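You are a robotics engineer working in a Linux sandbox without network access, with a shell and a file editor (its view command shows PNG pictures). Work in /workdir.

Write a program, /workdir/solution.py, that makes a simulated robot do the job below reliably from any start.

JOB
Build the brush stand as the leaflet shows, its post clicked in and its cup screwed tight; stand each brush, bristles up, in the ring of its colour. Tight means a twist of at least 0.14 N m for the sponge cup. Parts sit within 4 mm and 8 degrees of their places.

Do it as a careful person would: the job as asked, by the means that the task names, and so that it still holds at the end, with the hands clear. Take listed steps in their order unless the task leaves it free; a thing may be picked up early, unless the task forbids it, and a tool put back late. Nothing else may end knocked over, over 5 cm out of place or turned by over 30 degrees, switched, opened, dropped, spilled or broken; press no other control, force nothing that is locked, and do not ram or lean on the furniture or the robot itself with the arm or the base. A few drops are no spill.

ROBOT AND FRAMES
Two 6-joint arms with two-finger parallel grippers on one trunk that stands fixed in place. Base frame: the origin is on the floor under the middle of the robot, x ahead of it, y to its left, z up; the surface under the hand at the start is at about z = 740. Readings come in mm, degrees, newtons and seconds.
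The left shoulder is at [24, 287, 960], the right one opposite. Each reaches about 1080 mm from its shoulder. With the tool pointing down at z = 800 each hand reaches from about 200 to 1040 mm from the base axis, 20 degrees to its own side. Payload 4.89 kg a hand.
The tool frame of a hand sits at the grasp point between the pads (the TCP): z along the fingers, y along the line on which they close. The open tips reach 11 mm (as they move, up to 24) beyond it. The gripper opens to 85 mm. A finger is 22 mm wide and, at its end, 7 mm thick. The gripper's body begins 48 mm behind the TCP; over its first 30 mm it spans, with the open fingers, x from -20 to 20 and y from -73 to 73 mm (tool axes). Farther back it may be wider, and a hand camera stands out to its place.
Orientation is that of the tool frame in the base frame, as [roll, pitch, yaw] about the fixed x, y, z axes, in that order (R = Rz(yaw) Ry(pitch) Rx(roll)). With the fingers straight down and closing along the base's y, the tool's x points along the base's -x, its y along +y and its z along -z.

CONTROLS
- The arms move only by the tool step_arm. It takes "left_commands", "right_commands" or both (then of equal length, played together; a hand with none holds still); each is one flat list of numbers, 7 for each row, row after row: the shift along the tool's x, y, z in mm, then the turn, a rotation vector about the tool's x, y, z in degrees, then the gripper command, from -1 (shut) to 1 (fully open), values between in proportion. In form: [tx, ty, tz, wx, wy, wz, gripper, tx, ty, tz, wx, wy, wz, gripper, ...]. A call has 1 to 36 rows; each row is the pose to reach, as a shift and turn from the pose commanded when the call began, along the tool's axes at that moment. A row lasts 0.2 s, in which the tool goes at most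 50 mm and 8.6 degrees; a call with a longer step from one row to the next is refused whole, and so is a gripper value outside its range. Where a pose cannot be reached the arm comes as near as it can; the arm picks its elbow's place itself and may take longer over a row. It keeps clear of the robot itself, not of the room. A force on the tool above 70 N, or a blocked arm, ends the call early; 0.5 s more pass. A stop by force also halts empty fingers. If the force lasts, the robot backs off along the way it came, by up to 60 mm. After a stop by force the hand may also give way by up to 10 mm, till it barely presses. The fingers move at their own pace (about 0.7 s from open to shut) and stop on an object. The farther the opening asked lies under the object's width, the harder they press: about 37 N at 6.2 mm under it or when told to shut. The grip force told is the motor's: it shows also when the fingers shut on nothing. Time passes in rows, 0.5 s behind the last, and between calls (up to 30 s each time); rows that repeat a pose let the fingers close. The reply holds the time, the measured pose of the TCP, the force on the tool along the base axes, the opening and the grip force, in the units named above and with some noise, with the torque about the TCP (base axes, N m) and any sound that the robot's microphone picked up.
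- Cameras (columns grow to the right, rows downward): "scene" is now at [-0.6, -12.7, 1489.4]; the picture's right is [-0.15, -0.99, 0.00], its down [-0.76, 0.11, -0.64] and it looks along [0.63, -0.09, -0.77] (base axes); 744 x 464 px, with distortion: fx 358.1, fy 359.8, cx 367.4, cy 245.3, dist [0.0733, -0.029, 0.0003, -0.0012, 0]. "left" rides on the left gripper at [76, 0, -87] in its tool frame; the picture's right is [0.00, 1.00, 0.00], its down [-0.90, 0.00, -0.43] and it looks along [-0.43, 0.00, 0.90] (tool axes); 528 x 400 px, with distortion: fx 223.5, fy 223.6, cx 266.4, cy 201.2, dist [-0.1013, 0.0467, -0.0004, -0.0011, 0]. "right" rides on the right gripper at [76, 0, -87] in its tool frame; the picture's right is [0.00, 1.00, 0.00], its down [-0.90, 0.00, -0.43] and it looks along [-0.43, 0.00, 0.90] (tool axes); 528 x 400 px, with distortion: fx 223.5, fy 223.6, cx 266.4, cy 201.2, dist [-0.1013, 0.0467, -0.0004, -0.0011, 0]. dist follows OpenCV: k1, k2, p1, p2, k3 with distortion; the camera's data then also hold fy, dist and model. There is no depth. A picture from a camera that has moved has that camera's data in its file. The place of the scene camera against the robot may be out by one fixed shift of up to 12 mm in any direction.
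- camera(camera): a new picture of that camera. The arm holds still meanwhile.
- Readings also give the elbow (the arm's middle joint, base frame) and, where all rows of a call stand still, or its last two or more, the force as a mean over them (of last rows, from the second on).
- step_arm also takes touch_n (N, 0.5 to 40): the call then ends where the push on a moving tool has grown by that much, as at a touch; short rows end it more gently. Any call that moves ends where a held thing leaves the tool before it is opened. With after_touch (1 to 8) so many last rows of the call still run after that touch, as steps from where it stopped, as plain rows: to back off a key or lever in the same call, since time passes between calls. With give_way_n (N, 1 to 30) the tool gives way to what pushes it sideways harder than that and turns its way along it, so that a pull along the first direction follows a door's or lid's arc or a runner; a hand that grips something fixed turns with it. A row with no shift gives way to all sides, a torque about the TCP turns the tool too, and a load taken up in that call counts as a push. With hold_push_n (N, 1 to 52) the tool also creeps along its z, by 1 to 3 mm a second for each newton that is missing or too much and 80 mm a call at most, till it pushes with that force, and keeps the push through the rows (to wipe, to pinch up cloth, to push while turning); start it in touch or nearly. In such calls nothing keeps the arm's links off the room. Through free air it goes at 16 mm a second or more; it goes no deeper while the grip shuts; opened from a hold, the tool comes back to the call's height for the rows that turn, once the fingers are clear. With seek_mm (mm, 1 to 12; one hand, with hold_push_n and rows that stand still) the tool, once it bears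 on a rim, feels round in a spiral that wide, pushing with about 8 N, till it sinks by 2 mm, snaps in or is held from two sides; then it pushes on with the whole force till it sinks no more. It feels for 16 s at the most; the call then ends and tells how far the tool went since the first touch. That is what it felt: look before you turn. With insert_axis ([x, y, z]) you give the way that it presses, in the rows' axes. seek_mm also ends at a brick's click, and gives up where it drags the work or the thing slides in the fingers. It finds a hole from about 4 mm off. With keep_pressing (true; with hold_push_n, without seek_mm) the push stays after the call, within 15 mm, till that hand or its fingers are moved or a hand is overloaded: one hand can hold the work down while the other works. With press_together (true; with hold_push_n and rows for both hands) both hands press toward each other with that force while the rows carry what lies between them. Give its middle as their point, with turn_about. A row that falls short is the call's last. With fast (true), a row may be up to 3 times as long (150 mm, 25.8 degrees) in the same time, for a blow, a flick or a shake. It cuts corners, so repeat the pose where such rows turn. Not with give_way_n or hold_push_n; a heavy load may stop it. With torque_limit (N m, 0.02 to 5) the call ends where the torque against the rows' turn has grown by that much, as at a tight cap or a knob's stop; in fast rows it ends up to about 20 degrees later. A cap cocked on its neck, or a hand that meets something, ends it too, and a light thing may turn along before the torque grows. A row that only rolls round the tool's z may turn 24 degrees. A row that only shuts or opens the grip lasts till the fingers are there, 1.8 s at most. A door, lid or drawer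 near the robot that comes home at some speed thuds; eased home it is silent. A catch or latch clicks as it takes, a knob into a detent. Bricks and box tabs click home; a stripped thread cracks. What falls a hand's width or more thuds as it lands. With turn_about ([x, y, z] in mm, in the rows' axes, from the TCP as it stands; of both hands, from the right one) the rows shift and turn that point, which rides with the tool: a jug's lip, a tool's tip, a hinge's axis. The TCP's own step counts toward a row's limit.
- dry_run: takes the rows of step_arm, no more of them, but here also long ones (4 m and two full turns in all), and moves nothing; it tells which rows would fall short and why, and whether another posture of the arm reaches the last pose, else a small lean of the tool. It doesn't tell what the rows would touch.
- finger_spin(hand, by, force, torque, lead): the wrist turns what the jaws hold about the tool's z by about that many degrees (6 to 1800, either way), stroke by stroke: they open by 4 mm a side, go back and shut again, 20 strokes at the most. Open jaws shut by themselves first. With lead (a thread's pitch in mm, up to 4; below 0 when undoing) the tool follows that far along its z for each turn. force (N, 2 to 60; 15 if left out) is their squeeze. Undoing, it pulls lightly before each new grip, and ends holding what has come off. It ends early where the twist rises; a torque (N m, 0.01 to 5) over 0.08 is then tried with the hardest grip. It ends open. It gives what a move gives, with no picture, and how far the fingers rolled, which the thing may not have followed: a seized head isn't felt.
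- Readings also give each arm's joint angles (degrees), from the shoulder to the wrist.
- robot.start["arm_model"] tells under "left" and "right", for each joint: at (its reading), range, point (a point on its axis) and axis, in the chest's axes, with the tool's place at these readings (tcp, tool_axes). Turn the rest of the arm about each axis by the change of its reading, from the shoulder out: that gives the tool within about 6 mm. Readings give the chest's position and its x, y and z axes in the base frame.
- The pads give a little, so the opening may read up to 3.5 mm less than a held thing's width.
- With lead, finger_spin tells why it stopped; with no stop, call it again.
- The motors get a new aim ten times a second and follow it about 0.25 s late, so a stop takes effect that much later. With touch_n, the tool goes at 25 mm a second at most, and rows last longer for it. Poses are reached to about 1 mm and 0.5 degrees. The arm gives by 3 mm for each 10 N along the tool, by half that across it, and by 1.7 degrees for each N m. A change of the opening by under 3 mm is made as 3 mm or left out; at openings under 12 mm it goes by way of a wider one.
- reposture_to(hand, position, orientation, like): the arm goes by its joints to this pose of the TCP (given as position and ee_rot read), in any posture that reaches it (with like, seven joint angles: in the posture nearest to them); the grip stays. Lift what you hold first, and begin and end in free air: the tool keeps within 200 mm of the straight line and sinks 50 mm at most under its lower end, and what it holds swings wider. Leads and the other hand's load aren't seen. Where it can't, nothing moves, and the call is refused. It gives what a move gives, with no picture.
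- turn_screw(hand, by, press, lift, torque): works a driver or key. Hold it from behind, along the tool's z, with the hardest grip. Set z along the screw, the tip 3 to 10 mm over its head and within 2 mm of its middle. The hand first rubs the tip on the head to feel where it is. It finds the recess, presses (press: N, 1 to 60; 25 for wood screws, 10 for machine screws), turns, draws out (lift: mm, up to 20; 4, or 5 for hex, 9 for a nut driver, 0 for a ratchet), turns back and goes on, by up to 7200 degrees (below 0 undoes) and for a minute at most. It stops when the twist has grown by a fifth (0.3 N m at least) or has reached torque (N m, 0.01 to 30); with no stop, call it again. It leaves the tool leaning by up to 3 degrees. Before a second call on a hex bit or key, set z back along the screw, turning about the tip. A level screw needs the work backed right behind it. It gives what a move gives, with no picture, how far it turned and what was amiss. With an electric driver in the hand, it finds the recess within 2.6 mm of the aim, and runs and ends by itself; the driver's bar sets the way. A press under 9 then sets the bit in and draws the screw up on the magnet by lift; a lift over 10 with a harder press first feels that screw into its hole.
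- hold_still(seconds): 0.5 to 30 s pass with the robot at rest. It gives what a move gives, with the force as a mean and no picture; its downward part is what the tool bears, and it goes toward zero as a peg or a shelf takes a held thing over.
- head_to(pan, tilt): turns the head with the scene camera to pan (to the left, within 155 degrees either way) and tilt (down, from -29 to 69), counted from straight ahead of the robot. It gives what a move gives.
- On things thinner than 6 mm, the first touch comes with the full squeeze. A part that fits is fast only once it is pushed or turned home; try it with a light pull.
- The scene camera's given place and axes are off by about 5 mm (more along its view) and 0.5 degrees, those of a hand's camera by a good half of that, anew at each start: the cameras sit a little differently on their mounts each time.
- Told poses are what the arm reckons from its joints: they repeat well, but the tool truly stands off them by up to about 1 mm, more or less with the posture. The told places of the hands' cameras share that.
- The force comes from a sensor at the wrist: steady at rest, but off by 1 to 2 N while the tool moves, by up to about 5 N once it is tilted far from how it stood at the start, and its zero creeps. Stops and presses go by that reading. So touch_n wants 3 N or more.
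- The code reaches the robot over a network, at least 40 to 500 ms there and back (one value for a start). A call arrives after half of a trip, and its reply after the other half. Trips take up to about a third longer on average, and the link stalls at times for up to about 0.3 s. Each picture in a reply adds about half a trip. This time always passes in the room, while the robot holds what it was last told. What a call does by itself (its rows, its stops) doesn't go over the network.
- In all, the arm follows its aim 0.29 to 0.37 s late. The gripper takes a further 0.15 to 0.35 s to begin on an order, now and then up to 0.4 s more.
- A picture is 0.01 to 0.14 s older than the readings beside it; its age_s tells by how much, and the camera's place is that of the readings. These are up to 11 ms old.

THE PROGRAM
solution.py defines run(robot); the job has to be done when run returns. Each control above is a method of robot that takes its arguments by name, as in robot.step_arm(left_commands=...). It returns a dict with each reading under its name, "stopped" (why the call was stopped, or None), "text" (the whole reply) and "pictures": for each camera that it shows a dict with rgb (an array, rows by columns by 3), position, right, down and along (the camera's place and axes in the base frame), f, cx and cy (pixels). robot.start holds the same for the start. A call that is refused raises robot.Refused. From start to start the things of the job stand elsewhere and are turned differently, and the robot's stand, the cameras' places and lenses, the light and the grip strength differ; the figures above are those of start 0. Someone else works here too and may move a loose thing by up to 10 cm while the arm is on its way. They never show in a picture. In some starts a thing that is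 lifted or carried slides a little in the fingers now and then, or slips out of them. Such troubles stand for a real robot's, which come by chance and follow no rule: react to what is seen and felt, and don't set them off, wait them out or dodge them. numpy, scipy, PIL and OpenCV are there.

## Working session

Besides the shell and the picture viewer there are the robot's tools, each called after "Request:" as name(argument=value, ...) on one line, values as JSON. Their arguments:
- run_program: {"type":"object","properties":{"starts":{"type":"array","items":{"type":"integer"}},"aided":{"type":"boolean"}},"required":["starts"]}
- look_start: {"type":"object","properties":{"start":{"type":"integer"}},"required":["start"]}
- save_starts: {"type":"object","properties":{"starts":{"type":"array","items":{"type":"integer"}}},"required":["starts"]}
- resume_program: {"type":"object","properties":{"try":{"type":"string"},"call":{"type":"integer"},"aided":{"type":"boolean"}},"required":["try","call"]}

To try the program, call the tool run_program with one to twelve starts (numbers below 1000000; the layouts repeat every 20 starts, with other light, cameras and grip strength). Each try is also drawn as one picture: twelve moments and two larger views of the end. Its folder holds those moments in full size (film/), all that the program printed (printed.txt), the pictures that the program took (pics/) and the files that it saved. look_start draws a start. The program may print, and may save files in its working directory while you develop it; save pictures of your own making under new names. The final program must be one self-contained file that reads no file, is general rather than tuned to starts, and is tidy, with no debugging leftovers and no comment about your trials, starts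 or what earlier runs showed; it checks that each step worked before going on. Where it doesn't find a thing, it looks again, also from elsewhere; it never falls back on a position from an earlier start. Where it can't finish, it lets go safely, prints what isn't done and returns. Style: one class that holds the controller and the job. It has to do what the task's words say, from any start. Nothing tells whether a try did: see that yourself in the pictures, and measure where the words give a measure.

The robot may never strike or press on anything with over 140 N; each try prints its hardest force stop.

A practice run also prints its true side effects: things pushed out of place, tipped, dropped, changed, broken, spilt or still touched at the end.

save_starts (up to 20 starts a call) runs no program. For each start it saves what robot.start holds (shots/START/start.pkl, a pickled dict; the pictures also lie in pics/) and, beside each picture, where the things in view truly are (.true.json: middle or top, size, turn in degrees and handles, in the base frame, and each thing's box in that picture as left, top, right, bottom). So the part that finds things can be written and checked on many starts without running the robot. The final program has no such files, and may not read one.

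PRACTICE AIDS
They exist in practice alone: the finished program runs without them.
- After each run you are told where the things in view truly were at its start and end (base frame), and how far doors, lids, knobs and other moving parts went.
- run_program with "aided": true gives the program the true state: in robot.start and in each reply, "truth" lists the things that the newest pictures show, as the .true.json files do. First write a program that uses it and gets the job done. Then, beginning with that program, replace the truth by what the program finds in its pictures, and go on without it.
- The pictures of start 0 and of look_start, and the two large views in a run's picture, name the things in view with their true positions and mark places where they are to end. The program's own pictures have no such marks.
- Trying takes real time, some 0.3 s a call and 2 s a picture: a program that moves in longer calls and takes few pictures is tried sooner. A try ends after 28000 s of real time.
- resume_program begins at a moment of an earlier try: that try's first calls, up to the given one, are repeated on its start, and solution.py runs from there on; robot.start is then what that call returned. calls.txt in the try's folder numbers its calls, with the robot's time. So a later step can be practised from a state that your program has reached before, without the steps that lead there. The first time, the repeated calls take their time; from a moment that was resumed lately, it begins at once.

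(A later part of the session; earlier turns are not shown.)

```bash
cd /workdir && sed -n 1076,1262p runs/040_start272/log.txt | grep -E "step l|hold l|click" | cut -c1-200 | grep -A12 "> click" | head -60; sed -n 120,140p runs/040_start272/log.txt | cut -c1-200; sed -n 2345,2371p runs/040_start270/log.txt | cut -c1-200; ls runs/040_start271; cat runs/040_start271/printed.txt | tail -20 | cut -c1-300
```

```text
 901.8    > click left
 905.1     . step l [572.6 -50.6 890.1] [45.4  0.1 -0.1] F [ 0.6 -0.2  1.3] g 40.8 32.1 {'touch_n': 20} stopped in row 14 (left hand): TOUCH 
 906.2     . hold l [571.8 -49.8 890.1] [45.4  0.1 -0.3] F [ 1.6 -1.3 -0.1] g 40.8 32.2 {'seconds': 0.5}  
 907.6     . step l [572.  -50.1 892.1] [45.4  0.1 -0.2] F [ 0.8 -1.4 -0.8] g 40.8 31.7   
 908.7     . hold l [572.  -50.1 892.2] [45.4  0.1 -0.2] F [ 1.1 -1.  -0.7] g 40.8 31.9 {'seconds': 0.5}  
 914.2     . step l [572.6 -51.  882.7] [45.3  0.2 -0.4] F [-0.1  0.3 23.3] g 40.4 31.5 {'touch_n': 28}  
 915.3     . hold l [572.6 -51.  882.4] [45.4  0.2 -0.4] F [ 0.   0.3 23.1] g 40.4 30.9 {'seconds': 0.5}  
 916.8     . step l [572.3 -50.9 882.5] [45.4  0.2 -0.4] F [ 1.3 -0.8  5.8] g 40.4 30.7   
 918.0     . hold l [572.2 -51.  882.5] [45.4  0.2 -0.4] F [ 1.8 -1.1  5.4] g 40.4 31.7 {'seconds': 0.5}  
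 919.3     . step l [572.  -50.4 882.6] [45.4  0.2 -0.6] F [ 2.5 -2.3  2.1] g 40.4 31.0   
 920.4     . hold l [572.  -50.3 882.5] [45.4  0.2 -0.7] F [ 2.3 -2.2  2.8] g 40.4 30.2 {'seconds': 0.5}  
 921.7     . step l [572.4 -50.6 882.6] [45.4  0.1 -0.5] F [ 2.3 -2.   0. ] g 40.4 30.8   
 922.8     . hold l [572.4 -50.7 882.6] [45.4  0.1 -0.4] F [ 1.9 -1.7 -0.1] g 40.4 30.3 {'seconds': 0.5}  
--
1000.9    > click left
1003.7     . step l [571.9 -49.4 889.7] [45.9 -0.  -0.3] F [-0.3 -1.5  0.7] g 40.4 30.9 {'touch_n': 20} stopped in row 11 (left hand): TOUCH 
1004.8     . hold l [571.2 -49.5 889.9] [45.9  0.2 -0.4] F [ 1.1 -1.3 -0.3] g 40.4 31.4 {'seconds': 0.5}  
1006.2     . step l [571.2 -49.3 892.2] [45.9  0.1 -0.2] F [ 1.2 -0.7 -0.8] g 40.4 31.5   
1007.3     . hold l [571.2 -49.3 892.2] [45.9  0.1 -0.2] F [ 0.6 -0.8 -0.6] g 40.4 31.3 {'seconds': 0.5}  
1012.9     . step l [571.9 -50.3 882.6] [45.6  0.2 -0.5] F [-2.   0.4 24.3] g 40.4 31.1 {'touch_n': 28}  
1014.0     . hold l [571.9 -50.3 882.4] [45.6  0.2 -0.5] F [-2.1  0.1 24. ] g 40.4 31.1 {'seconds': 0.5}  
1015.5     . step l [571.7 -50.  882.4] [45.6  0.2 -0.6] F [ 0.8 -1.7  5.3] g 40.4 30.5   
1016.6     . hold l [571.7 -50.  882.4] [45.6  0.2 -0.6] F [ 0.6 -1.6  5.5] g 40.4 30.7 {'seconds': 0.5}  
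1017.9     . step l [571.6 -49.9 882.5] [45.6  0.1 -0.7] F [ 1.5 -2.5  1.3] g 40.4 30.7   
1019.0     . hold l [571.6 -49.8 882.5] [45.6  0.1 -0.7] F [ 1.6 -2.2  1.7] g 40.4 30.7 {'seconds': 0.5}  
1020.4     . step l [571.7 -49.4 882.5] [45.6  0.1 -0.7] F [ 1.7 -1.8  1.4] g 40.4 30.6   
1021.5     . hold l [571.7 -49.4 882.5] [45.6  0.1 -0.7] F [ 1.7 -2.1  1.3] g 40.4 30.7 {'seconds': 0.5}  
--
1056.4    > click left
1059.6     . step l [571.9 -49.6 890.8] [45.9  0.1 -0.2] F [ 0.2 -0.8  1.3] g 40.4 31.3 {'touch_n': 20} stopped in row 13 (left hand): TOUCH 
1060.8     . hold l [571.7 -49.  890.8] [45.8  0.1 -0.5] F [ 2.2 -1.8 -0.2] g 40.4 32.1 {'seconds': 0.5}  
1062.1     . step l [571.5 -49.2 893.5] [45.8  0.1 -0.3] F [ 1.5 -1.1 -0.8] g 40.4 31.5   
1063.2     . hold l [571.4 -49.2 893.5] [45.8  0.1 -0.3] F [ 2.  -1.8 -0.7] g 40.4 31.5 {'seconds': 0.5}  
1068.8     . step l [572.  -49.6 883.3] [45.5  0.2 -0.4] F [-0.9  0.  23.3] g 40.4 31.1 {'touch_n': 28}  
1069.9     . hold l [572.  -49.6 883.2] [45.5  0.2 -0.4] F [-0.9 -0.2 23.2] g 40.4 30.9 {'seconds': 0.5}  
1071.4     . step l [571.8 -49.3 883.2] [45.5  0.2 -0.5] F [ 2.  -2.   5.5] g 40.4 31.6   
1072.5     . hold l [571.8 -49.2 883.2] [45.5  0.2 -0.5] F [ 1.9 -1.9  5.3] g 40.4 30.6 {'seconds': 0.5}  
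1073.9     . step l [571.7 -49.1 883.3] [45.5  0.2 -0.6] F [ 2.1 -2.2  3.3] g 40.4 30.6   
1075.0     . hold l [571.8 -48.9 883.1] [45.5  0.2 -0.6] F [ 2.4 -1.9  3.3] g 40.4 30.2 {'seconds': 0.5}  
1076.3     . step l [571.7 -49.2 883.1] [45.6  0.3 -0.5] F [ 3.1 -1.5 -0.7] g 40.4 30.8   
1077.4     . hold l [571.7 -49.2 883.1] [45.6  0.3 -0.5] F [ 2.9 -1.6 -1. ] g 40.4 30.7 {'seconds': 0.5}  
  80.3    > check_stand left
  80.3     > measure foot
  80.3     < measure True cpu 0.1 foot [575.3 -49.4 751. ] yaw -0.1 tilt 0.0 | err [-0.7  0.6  0. ] yaw 0.0 tilt 0
  80.3    < check_stand  cpu 0.1 foot [575.3 -49.4 751. ] yaw -0.1 tilt 0.0 | err [-0.7  0.6  0. ] yaw 0.0 tilt 0
  82.3    . step l [571.  -49.4 871.8] [-0.2 -0.  -0.1] F [ 0.  -0.5  0. ] g 14.0 31.9   
  85.8    . step l [571.1 -49.5 860.4] [-0.2 -0.  -0.1] F [-0.2  0.  -0.1] g 14.0 31.6 {'touch_n': 3}  
  87.8    . step l [571.5 -49.8 839.4] [-0.2 -0.  -0.1] F [-0.5 -0.7  0.7] g 14.0 32.1 {'touch_n': 4} stopped in row 7 (left hand): TOUCH 
  87.8   < insert  cpu 0.2
  87.8   > click left
  90.6    . step l [570.9 -49.9 838.2] [-0.2 -0.  -0.1] F [-0.1 -0.4  0.9] g 14.0 32.0 {'touch_n': 20} stopped in row 11 (left hand): TOUCH ['heard: snap']
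  91.8    . hold l [570.9 -49.9 838.2] [-0.2 -0.  -0.1] F [ 0.  -0.7  0.4] g 14.0 31.8 {'seconds': 0.5}  
  93.1    . step l [570.9 -49.9 838.2] [-0.2 -0.  -0.1] F [ 1.  -0.7 -8.2] g 14.0 31.5   
  94.2    . hold l [570.9 -49.9 838.2] [-0.2 -0.  -0.1] F [ 0.2 -0.4 -9.2] g 14.0 32.3 {'seconds': 0.5}  
  95.3    . hold l [570.9 -49.9 838.2] [-0.2 -0.  -0.1] F [-0.1 -0.4 -8.8] g 14.0 31.7 {'seconds': 0.5}  
  96.7    . step l [571.  -49.9 838.2] [-0.2 -0.  -0.1] F [-0.4  0.  -0.8] g 14.0 31.7   
  97.8    . hold l [570.9 -49.9 838.2] [-0.2 -0.  -0.1] F [-0.1 -0.2  0. ] g 14.0 31.2 {'seconds': 0.5}  
  97.8   < click  cpu 0.0
  97.8   > release left
  99.3    . step l [570.9 -49.9 838.3] [-0.2 -0.  -0.1] F [ 0.3 -0.5  0.2] g 37.6 0.0   
 101.2    . step l [571.9 -49.2 903.6] [-0.2 -0.  -0.1] F [ 0.  -0.4 -0.4] g 38.0 0.0   
 101.2   < release  cpu 0.0
2354.4    < take  cpu 0.8
2354.4    > click left
2359.3     . step l [ 519.6 -100.3  882.7] [-47.4  -0.   -0. ] F [-0.1  1.6  1.7] g 40.3 21.4 {'touch_n': 20} stopped in row 20 (left hand): TOUCH 
2360.6     . hold l [ 519.5 -100.4  882.7] [-47.4  -0.    0.1] F [-0.1  1.8  1.7] g 40.3 20.9 {'seconds': 0.5}  
2362.2     . step l [ 519.1 -100.1  882.7] [-47.3  -0.    0.2] F [0.1 1.6 1.8] g 40.3 21.0   
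2363.5     . hold l [ 519.  -100.2  882.7] [-47.3  -0.    0.2] F [0.3 1.8 1.4] g 40.3 21.3 {'seconds': 0.5}  
2365.1     . step l [ 519.1 -100.4  887.4] [-47.5  -0.    0. ] F [-1.2  2.2  0.6] g 40.3 21.5   
2366.4     . hold l [ 519.  -100.2  887.4] [-47.5  -0.    0. ] F [-0.5  2.   1.5] g 40.3 21.5 {'seconds': 0.5}  
2372.2     . step l [ 519.7 -100.6  875.2] [-47.4   0.5   0. ] F [-1.1  2.1 23.4] g 40.0 21.1 {'touch_n': 28}  
2373.5     . hold l [ 519.7 -100.5  874.9] [-47.4   0.5   0. ] F [-0.8  2.2 23.2] g 40.0 21.0 {'seconds': 0.5}  
2375.3     . step l [ 519.6 -100.4  874.9] [-47.4   0.2  -0. ] F [0.1 1.8 6.3] g 40.0 20.9   
2376.6     . hold l [ 519.6 -100.4  874.9] [-47.3   0.2   0. ] F [0.1 1.7 6.1] g 40.0 20.2 {'seconds': 0.5}  
2378.2     . step l [ 519.3 -100.2  875. ] [-47.3   0.1   0. ] F [0.3 1.5 1.9] g 40.0 20.2   
2379.5     . hold l [ 519.2 -100.2  875. ] [-47.3   0.1   0. ] F [0.6 1.8 1.9] g 40.0 20.3 {'seconds': 0.5}  
2381.0     . step l [ 518.8 -100.   874.9] [-47.2   0.1   0.1] F [0.9 1.4 1. ] g 40.0 20.2   
2382.4     . hold l [518.8 -99.9 874.9] [-47.2   0.    0.1] F [1.  1.4 1.2] g 40.0 20.6 {'seconds': 0.5}  
2383.9     . step l [518.9 -99.6 875. ] [-47.3  -0.1  -0.1] F [ 0.2  1.3 -1.9] g 40.0 19.9   
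2385.2     . hold l [519.2 -99.8 875.2] [-47.3  -0.1  -0.1] F [-0.9  1.8 -4. ] g 40.0 20.3 {'seconds': 0.5}  
2386.6     . hold l [ 519.  -100.   880.2] [-47.5   0.2   0.1] F [0.  1.4 3.6] g 40.0 19.9 {'seconds': 0.5}  
2388.1     . step l [519.2 -99.9 880.2] [-47.5  -0.   -0. ] F [-0.8  1.7  1. ] g 40.0 20.8   
2389.4     . hold l [519.2 -99.9 880.2] [-47.5  -0.   -0. ] F [-0.9  1.5  0.9] g 40.0 20.9 {'seconds': 0.5}  
2389.4    < click  cpu 0.1
2389.4    > release left
2391.2     . step l [ 518.3 -100.1  880.6] [-47.5  -0.   -0. ] F [-2.4  1.9  2. ] g 64.8 0.0   
2393.4     . step l [519.  -99.9 945.6] [-47.5  -0.   -0. ] F [-1.8  1.6  0.4] g 64.8 0.0   
2393.4    < release  cpu 0.0
2393.4   < press_home  cpu 0.9
calls.txt
end.pkl
film
film.png
log.txt
pics
printed.txt
solution.py
v
Stopped: the pink could not be put in its place.
Not in place: teal, pink, white, orange, blue.
The post is no longer clicked in.
real 1149 cpu 97
```

```bash
cd /workdir && grep -nE " (9[56][0-9]|97[0-9])\.[0-9]" runs/040_start271/calls.txt | cut -c1-160 | head -20; head -3 runs/040_start271/calls.txt | cut -c1-200; tail -12 runs/040_start271/printed.txt | cut -c1-300
```

```text
591:591 951.9 s step_arm
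592:592 952.0 s camera
593:593 954.0 s dry_run
594:594 954.2 s dry_run
595:595 954.4 s dry_run
596:596 956.5 s step_arm
597:597 958.1 s step_arm
598:598 958.3 s camera
599:599 961.0 s step_arm
600:600 961.2 s camera
601:601 963.6 s step_arm
602:602 963.8 s camera
603:603 966.0 s step_arm
604:604 969.6 s step_arm
605:605 970.8 s hold_still
606:606 972.3 s step_arm
607:607 973.5 s hold_still
608:608 978.1 s step_arm
609:609 979.3 s hold_still
1 1.0 s dry_run
2 4.6 s step_arm
3 6.1 s step_arm
Stopped: the pink could not be put in its place.
Not in place: teal, pink, white, orange, blue.
The post is no longer clicked in.
real 1149 cpu 97
```

```bash
cd /workdir && cat > solution.py <<'EOF'
import numpy as np
def run(robot):
    def show(tag, r):
        t = [(x['name'], x['centre'], x['yaw'], x['tilt']) for x in r.get('truth', []) if x['name'] in ('gold post', 'sponge cup')]
        print(tag, r['left_position'], r['left_contact_force'], r['left_moment'], r.get('heard'), (r['stopped'] or '')[:30], t)
        return r
    def dz(d, n=None, rot=(0, 0, 0), **o):
        n = n or max(1, int(abs(d)))
        rows = []
        for i in range(1, n + 1): rows += [0, 0, d * i / n, *[x * i / n for x in rot], -1]
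        return robot.step_arm(left_commands=[float(x) for x in rows], **o)
    show('cam', robot.camera(camera='right'))
    show('up 8', dz(-8))
    show('hold', robot.hold_still(seconds=0.5))
    show('cam', robot.camera(camera='left'))
    show('down', dz(25, touch_n=25))
    show('hold', robot.hold_still(seconds=0.5))
    show('cam', robot.camera(camera='left'))
    show('push30', robot.step_arm(left_commands=[0, 0, 0, 0, 0, 0, -1] * 10, hold_push_n=30))
    show('cam', robot.camera(camera='left'))
    show('push45', robot.step_arm(left_commands=[0, 0, 0, 0, 0, 0, -1] * 10, hold_push_n=45))
    show('cam', robot.camera(camera='left'))
    show('twist', robot.step_arm(left_commands=[float(x) for a in (1, 2, 3, 4, 3, 2, 1, 0, -1, -2, -3, -4, -3, -2, -1, 0) for x in (0, 0, 0, 0, 0, a, -1)], hold_push_n=25))
    show('cam', robot.camera(camera='left'))
EOF
```

```text
(no output)
```

Request:
resume_program(try="040_start271", call=603, aided=true)

```text
start 271: the program crashed; ended at 966 s after 1 calls; force stops 0; side effects: tidy cup is still touched; tidy sponge is still touched; tidy crease is still touched; picture: runs/041_start271/film.png
truly, at the start (base frame, mm): black sleeve middle [609.0, 214.0, 774.0], turned -95.0 degrees; guide disc middle [728.0, 190.0, 766.0], turned -90.0 degrees; gold sleeve middle [586.0, 116.0, 776.0], turned 122.0 degrees; blending egg middle [553.0, 172.0, 783.0], turned 71.0 degrees; pink powder brush middle [717.0, -303.0, 832.0], turned -89.0 degrees; teal crease brush middle [566.0, -245.0, 820.0], turned -89.0 degrees; red blush brush middle [641.0, -244.0, 828.0], turned -89.0 degrees; yellow shadow brush middle [568.0, -365.0, 818.0], turned -89.0 degrees; purple buffing brush middle [643.0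, -364.0, 826.0], turned -89.0 degrees; green brow brush middle [642.0, -304.0, 816.0], turned -89.0 degrees; blue contour brush middle [718.0, -363.0, 828.0], turned -89.0 degrees; orange smudge brush middle [567.0, -305.0, 816.0], turned -89.0 degrees; white highlight brush middle [716.0, -243.0, 830.0], turned -89.0 degrees; gold post middle [623.0, 268.0, 805.0], turned -90.0 degrees; sponge cup middle [551.0, 291.0, 769.0], turned 58.0 degrees; parts board middle [676.0, 190.0, 748.0], turned -90.0 degrees
truly, at the end (base frame, mm): black sleeve middle [672.0, -50.0, 780.0], turned -127.0 degrees; guide disc middle [676.0, -50.0, 808.0], turned -90.0 degrees; gold sleeve middle [672.0, -50.0, 838.0], turned 107.0 degrees; blending egg middle [671.0, -50.0, 906.0], turned 54.0 degrees; pink powder brush middle [717.0, -301.0, 832.0], turned -89.0 degrees; teal crease brush middle [573.0, -606.0, 997.0], turned -4.0 degrees; red blush brush middle [682.0, 10.0, 828.0], turned -43.0 degrees; yellow shadow brush middle [719.0, -11.0, 818.0], turned -165.0 degrees; green brow brush middle [718.0, -88.0, 816.0], turned -119.0 degrees; blue contour brush middle [718.0, -362.0, 828.0], turned -89.0 degrees; orange smudge brush middle [567.0, -304.0, 816.0], turned -89.0 degrees; white highlight brush middle [716.0, -241.0, 830.0], turned -89.0 degrees; gold post middle [672.0, -50.0, 808.0], turned -90.0 degrees; sponge cup middle [672.0, -50.0, 873.0], turned 32.0 degrees; marble foot middle [676.0, -50.0, 751.0], turned -90.0 degrees; brush stand leaflet middle [948.0, -58.0, 873.0], turned -90.0 degrees
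Traceback (most recent call last):
  File "solution.py", line 12, in run
    show('cam', robot.camera(camera='right'))
    ~~~~^^^^^^^^^^^^^^^^^^^^^^^^^^^^^^^^^^^^^
  File "solution.py", line 5, in show
    print(tag, r['left_position'], r['left_contact_force'], r['left_moment'], r.get('heard'), (r['stopped'] or '')[:30], t)
               ~^^^^^^^^^^^^^^^^^
KeyError: 'left_position'
```

```bash
cd /workdir && sed -i "s/print(tag, r\['left_position'\], r\['left_contact_force'\], r\['left_moment'\], r.get('heard'), (r\['stopped'\] or '')\[:30\], t)/print(tag, r.get('left_position'), r.get('left_contact_force'), r.get('left_moment'), r.get('heard'), (r.get('stopped') or '')[:30], t)/" solution.py && grep -n print solution.py
```

```text
5:        print(tag, r.get('left_position'), r.get('left_contact_force'), r.get('left_moment'), r.get('heard'), (r.get('stopped') or '')[:30], t)
```

Request:
resume_program(try="040_start271", call=603, aided=true)

```text
start 271: the program ran to its end; ended at 988 s after 13 calls; force stops 0; side effects: tidy cup is still touched; tidy sponge is still touched; tidy crease is still touched; picture: runs/042_start271/film.png
truly, at the start (base frame, mm): black sleeve middle [609.0, 214.0, 774.0], turned -95.0 degrees; guide disc middle [728.0, 190.0, 766.0], turned -90.0 degrees; gold sleeve middle [586.0, 116.0, 776.0], turned 122.0 degrees; blending egg middle [553.0, 172.0, 783.0], turned 71.0 degrees; pink powder brush middle [717.0, -303.0, 832.0], turned -89.0 degrees; teal crease brush middle [566.0, -245.0, 820.0], turned -89.0 degrees; red blush brush middle [641.0, -244.0, 828.0], turned -89.0 degrees; yellow shadow brush middle [568.0, -365.0, 818.0], turned -89.0 degrees; purple buffing brush middle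 [643.0, -364.0, 826.0], turned -89.0 degrees; green brow brush middle [642.0, -304.0, 816.0], turned -89.0 degrees; blue contour brush middle [718.0, -363.0, 828.0], turned -89.0 degrees; orange smudge brush middle [567.0, -305.0, 816.0], turned -89.0 degrees; white highlight brush middle [716.0, -243.0, 830.0], turned -89.0 degrees; gold post middle [623.0, 268.0, 805.0], turned -90.0 degrees; sponge cup middle [551.0, 291.0, 769.0], turned 58.0 degrees; parts board middle [676.0, 190.0, 748.0], turned -90.0 degrees
truly, at the end (base frame, mm): guide disc middle [676.0, -50.0, 808.0], turned -90.0 degrees; gold sleeve middle [672.0, -50.0, 838.0], turned 107.0 degrees; blending egg middle [673.0, -50.0, 898.0], turned 54.0 degrees; pink powder brush middle [717.0, -301.0, 832.0], turned -89.0 degrees; teal crease brush middle [573.0, -606.0, 997.0], turned -5.0 degrees; red blush brush middle [682.0, 10.0, 828.0], turned -43.0 degrees; yellow shadow brush middle [719.0, -11.0, 818.0], turned -165.0 degrees; purple buffing brush middle [733.0, -50.0, 826.0], turned -59.0 degrees; green brow brush middle [718.0, -88.0, 816.0], turned -119.0 degrees; blue contour brush middle [718.0, -362.0, 828.0], turned -89.0 degrees; orange smudge brush middle [567.0, -304.0, 816.0], turned -89.0 degrees; white highlight brush middle [716.0, -241.0, 830.0], turned -89.0 degrees; sponge cup middle [673.0, -50.0, 872.0], turned 31.0 degrees; marble foot middle [676.0, -50.0, 751.0], turned -90.0 degrees; parts board middle [676.0, 190.0, 748.0], turned -90.0 degrees; brush stand leaflet middle [948.0, -58.0, 873.0], turned -90.0 degrees
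cam None None None None  [('sponge cup', [672.0, -50.0, 873.0], 32.0, 0)]
up 8 [670.3, -50.7, 899.2] [0.9, 0.4, 0.2] [-0.08, 0.12, -0.01] None  [('sponge cup', [671.0, -50.0, 880.0], 32.0, 0)]
hold [670.3, -50.7, 899.2] [0.6, 0.7, 0.0] [-0.12, 0.1, -0.01] None  [('sponge cup', [671.0, -50.0, 880.0], 32.0, 0)]
cam None None None None  [('sponge cup', [671.0, -50.0, 880.0], 32.0, 0)]
down [671.2, -51.2, 890.2] [1.0, -0.3, 2.0] [-0.03, 0.1, 0.0] None stopped in row 25 (left hand): [('sponge cup', [673.0, -50.0, 872.0], 32.0, 0)]
hold [671.3, -51.0, 890.2] [2.6, -0.3, -0.1] [-0.26, 0.01, 0.01] None  [('sponge cup', [673.0, -50.0, 872.0], 32.0, 0)]
cam None None None None  [('sponge cup', [672.0, -50.0, 872.0], 32.0, 0)]
push30 [672.0, -50.9, 888.5] [0.3, 0.8, 26.8] [-0.03, 0.2, 0.0] None  [('sponge cup', [673.0, -50.0, 872.0], 32.0, 1)]
cam None None None None  [('sponge cup', [673.0, -50.0, 872.0], 32.0, 1)]
push45 [672.0, -51.4, 870.4] [-0.2, 1.3, 35.9] [0.03, 0.12, 0.01] None  [('sponge cup', [673.0, -50.0, 872.0], 31.0, 0)]
cam None None None None  [('sponge cup', [673.0, -50.0, 872.0], 31.0, 0)]
twist [672.1, -51.2, 870.0] [0.7, -0.8, 24.9] [0.01, 0.1, 0.06] None  [('sponge cup', [673.0, -50.0, 872.0], 32.0, 0)]
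cam None None None None  [('sponge cup', [673.0, -50.0, 872.0], 32.0, 0)]
```

```bash
cd /workdir && python3 - <<'EOF'
s = open('solution.py').read()
s = s[:s.index("    show('cam', robot.camera(camera='right'))")]
s += '''    r = show('undo', robot.finger_spin(hand='left', by=-400, lead=-0.8)); print(r['text'][-400:])
    show('shut', robot.step_arm(left_commands=[0, 0, 0, 0, 0, 0, -1] * 2))
    show('down', dz(22, touch_n=20))
    show('hold', robot.hold_still(seconds=0.5))
    show('up', dz(-3))
    show('hold', robot.hold_still(seconds=0.5))
    show('down', dz(22, touch_n=28))
    show('hold', robot.hold_still(seconds=0.5))
    r = show('tight', robot.finger_spin(hand='left', by=720, lead=0.8, torque=0.2)); print(r['text'][-400:])
    show('cam', robot.camera(camera='left'))
'''
open('solution.py', 'w').write(s)
EOF
```

```text
(no output)
```

Request:
resume_program(try="040_start271", call=603, aided=true)

```text
start 271: the program ran to its end; ended at 1051 s after 10 calls; force stops 0; side effects: tidy crease is still touched; picture: runs/043_start271/film.png
truly, at the start (base frame, mm): black sleeve middle [609.0, 214.0, 774.0], turned -95.0 degrees; guide disc middle [728.0, 190.0, 766.0], turned -90.0 degrees; gold sleeve middle [586.0, 116.0, 776.0], turned 122.0 degrees; blending egg middle [553.0, 172.0, 783.0], turned 71.0 degrees; pink powder brush middle [717.0, -303.0, 832.0], turned -89.0 degrees; teal crease brush middle [566.0, -245.0, 820.0], turned -89.0 degrees; red blush brush middle [641.0, -244.0, 828.0], turned -89.0 degrees; yellow shadow brush middle [568.0, -365.0, 818.0], turned -89.0 degrees; purple buffing brush middle [643.0, -364.0, 826.0], turned -89.0 degrees; green brow brush middle [642.0, -304.0, 816.0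], turned -89.0 degrees; blue contour brush middle [718.0, -363.0, 828.0], turned -89.0 degrees; orange smudge brush middle [567.0, -305.0, 816.0], turned -89.0 degrees; white highlight brush middle [716.0, -243.0, 830.0], turned -89.0 degrees; gold post middle [623.0, 268.0, 805.0], turned -90.0 degrees; sponge cup middle [551.0, 291.0, 769.0], turned 58.0 degrees; parts board middle [676.0, 190.0, 748.0], turned -90.0 degrees
truly, at the end (base frame, mm): guide disc middle [676.0, -50.0, 808.0], turned -98.0 degrees; gold sleeve middle [672.0, -49.0, 838.0], turned 99.0 degrees; blending egg middle [671.0, -49.0, 904.0], turned 45.0 degrees; pink powder brush middle [717.0, -301.0, 832.0], turned -89.0 degrees; teal crease brush middle [573.0, -606.0, 997.0], turned -5.0 degrees; red blush brush middle [689.0, 8.0, 828.0], turned -52.0 degrees; yellow shadow brush middle [722.0, -17.0, 818.0], turned -171.0 degrees; purple buffing brush middle [731.0, -58.0, 826.0], turned -58.0 degrees; green brow brush middle [712.0, -94.0, 816.0], turned -128.0 degrees; blue contour brush middle [718.0, -362.0, 828.0], turned -89.0 degrees; orange smudge brush middle [567.0, -304.0, 816.0], turned -89.0 degrees; white highlight brush middle [716.0, -241.0, 830.0], turned -89.0 degrees; sponge cup middle [671.0, -49.0, 872.0], turned 23.0 degrees; marble foot middle [675.0, -50.0, 751.0], turned -97.0 degrees; brush stand leaflet middle [948.0, -58.0, 873.0], turned -90.0 degrees; parts board middle [676.0, 190.0, 748.0], turned -90.0 degrees
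undo [672.3, -48.9, 893.4] [1.3, 0.4, 0.2] [-0.08, 0.19, -0.01] None  [('sponge cup', [672.0, -50.0, 874.0], 71.0, 0)]
orce: [0.3, -0.8, 0.7]
right_mean force: [0.43, -0.5, 0.33]
right_moment: [0.07, 0.07, 0.03]
right_opening: 11.2
right_grasp_force: 40.1
right_joint angles: [-43.3, 12.7, 0.0, 93.2, 89.8, 70.6, -131.3]
right_elbow: [132.9, -479.1, 1375.0]
chest position: [0.0, -0.0, 960.0]
chest axes: [[1.0, 0.0, 0.0], [0.0, 1.0, 0.0], [0.0, 0.0, 1.0]]
head pan, tilt: [-0.4, 46.5]
fingers rolled: -400.0
strokes: 3
shut [672.3, -48.9, 893.6] [1.0, 0.6, 0.4] [-0.1, 0.14, -0.01] None  [('sponge cup', [672.0, -50.0, 874.0], 71.0, 0)]
down [672.7, -49.9, 892.1] [0.6, 0.2, 2.0] [-0.05, 0.09, 0.0] None stopped in row 12 (left hand): [('sponge cup', [673.0, -51.0, 873.0], 71.0, 0)]
hold [672.3, -49.3, 892.1] [1.9, 0.3, -0.1] [-0.26, 0.03, -0.01] None  [('sponge cup', [672.0, -50.0, 873.0], 71.0, 0)]
up [672.2, -49.4, 893.5] [1.1, 0.3, -1.1] [-0.13, -0.01, -0.01] None  [('sponge cup', [672.0, -50.0, 875.0], 71.0, 0)]
hold [672.2, -49.4, 893.5] [1.3, 0.3, -1.3] [-0.13, 0.03, -0.01] None  [('sponge cup', [672.0, -50.0, 875.0], 71.0, 0)]
down [673.0, -49.7, 891.2] [0.5, -0.7, 1.8] [-0.13, -0.13, -0.01] None stopped in row 20 (left hand): [('sponge cup', [673.0, -51.0, 873.0], 71.0, 1)]
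hold [672.6, -49.5, 891.3] [2.7, -0.3, 0.9] [-0.2, -0.3, -0.02] None  [('sponge cup', [672.0, -50.0, 873.0], 71.0, 0)]
tight [671.9, -48.6, 890.7] [1.2, 0.3, 0.2] [-0.06, 0.16, -0.01] None the twist at the wrist rose to [('sponge cup', [671.0, -49.0, 872.0], 23.0, 0)]
right_moment: [0.06, 0.06, 0.02]
right_opening: 11.2
right_grasp_force: 39.4
right_joint angles: [-43.3, 12.7, 0.0, 93.2, 89.8, 70.6, -131.3]
right_elbow: [132.9, -479.1, 1375.0]
chest position: [0.0, -0.0, 960.0]
chest axes: [[1.0, 0.0, 0.0], [0.0, 1.0, 0.0], [0.0, 0.0, 1.0]]
head pan, tilt: [-0.4, 46.5]
fingers rolled: 388.0
strokes: 4
stopped: the twist at the wrist rose to the torque asked for
cam None None None None  [('sponge cup', [671.0, -49.0, 872.0], 23.0, 0)]
```

```bash
cd /workdir
grep -n -E "DROP|! |> install|< unseen|score|< recover|> recover" runs/040_start272/log.txt | grep -A14 -E "DROP WEDGE|DROP .* tip" | cut -c1-220 | head -70
```

```text
631: 544.2    DROP green tip at [ 541.4 -288.3  954.5]
633: 546.0   ! insert RuntimeError('the green left the fingers')
634: 546.0  ! install RuntimeError('the green left the fingers')
635: 546.0  > recover right green False
694: 599.5     score [('green', -0.12)]
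695: 599.5   < unseen ['green'] cpu 0.3
722: 625.5  < recover  cpu 8.1 green [ 557.7 -303.2  836.8] yaw -41.7 tilt 19.5 | err [-0.3 -0.2  0.8] yaw 269.0 tilt 20
723: 625.5  > install right green
798: 684.2     score [('green', 0.52)]
799: 684.2   < unseen [] cpu 0.0
802: 684.2  > install right yellow
853: 737.0    DROP WEDGE yellow
854: 737.0   ! insert RuntimeError('wedged')
855: 737.0  ! install RuntimeError('wedged')
856: 737.0  > recover right yellow False
859: 739.6  ! recover RuntimeError('the right hand was held up')
860: 739.6  > recover right yellow False
863: 741.8  ! recover RuntimeError('the right hand was held up')
864: 741.8  > recover right yellow True
867: 744.0  ! recover RuntimeError('the right hand was held up')
868: 744.0  > recover right yellow False
871: 746.3  ! recover RuntimeError('the right hand was held up')
878: 749.8  > recover left yellow False
885: 756.2    ! locate RuntimeError('the disc was not found')
886: 756.2   ! find_stand RuntimeError('the disc was not found')
887: 756.2  ! recover RuntimeError('the disc was not found')
```

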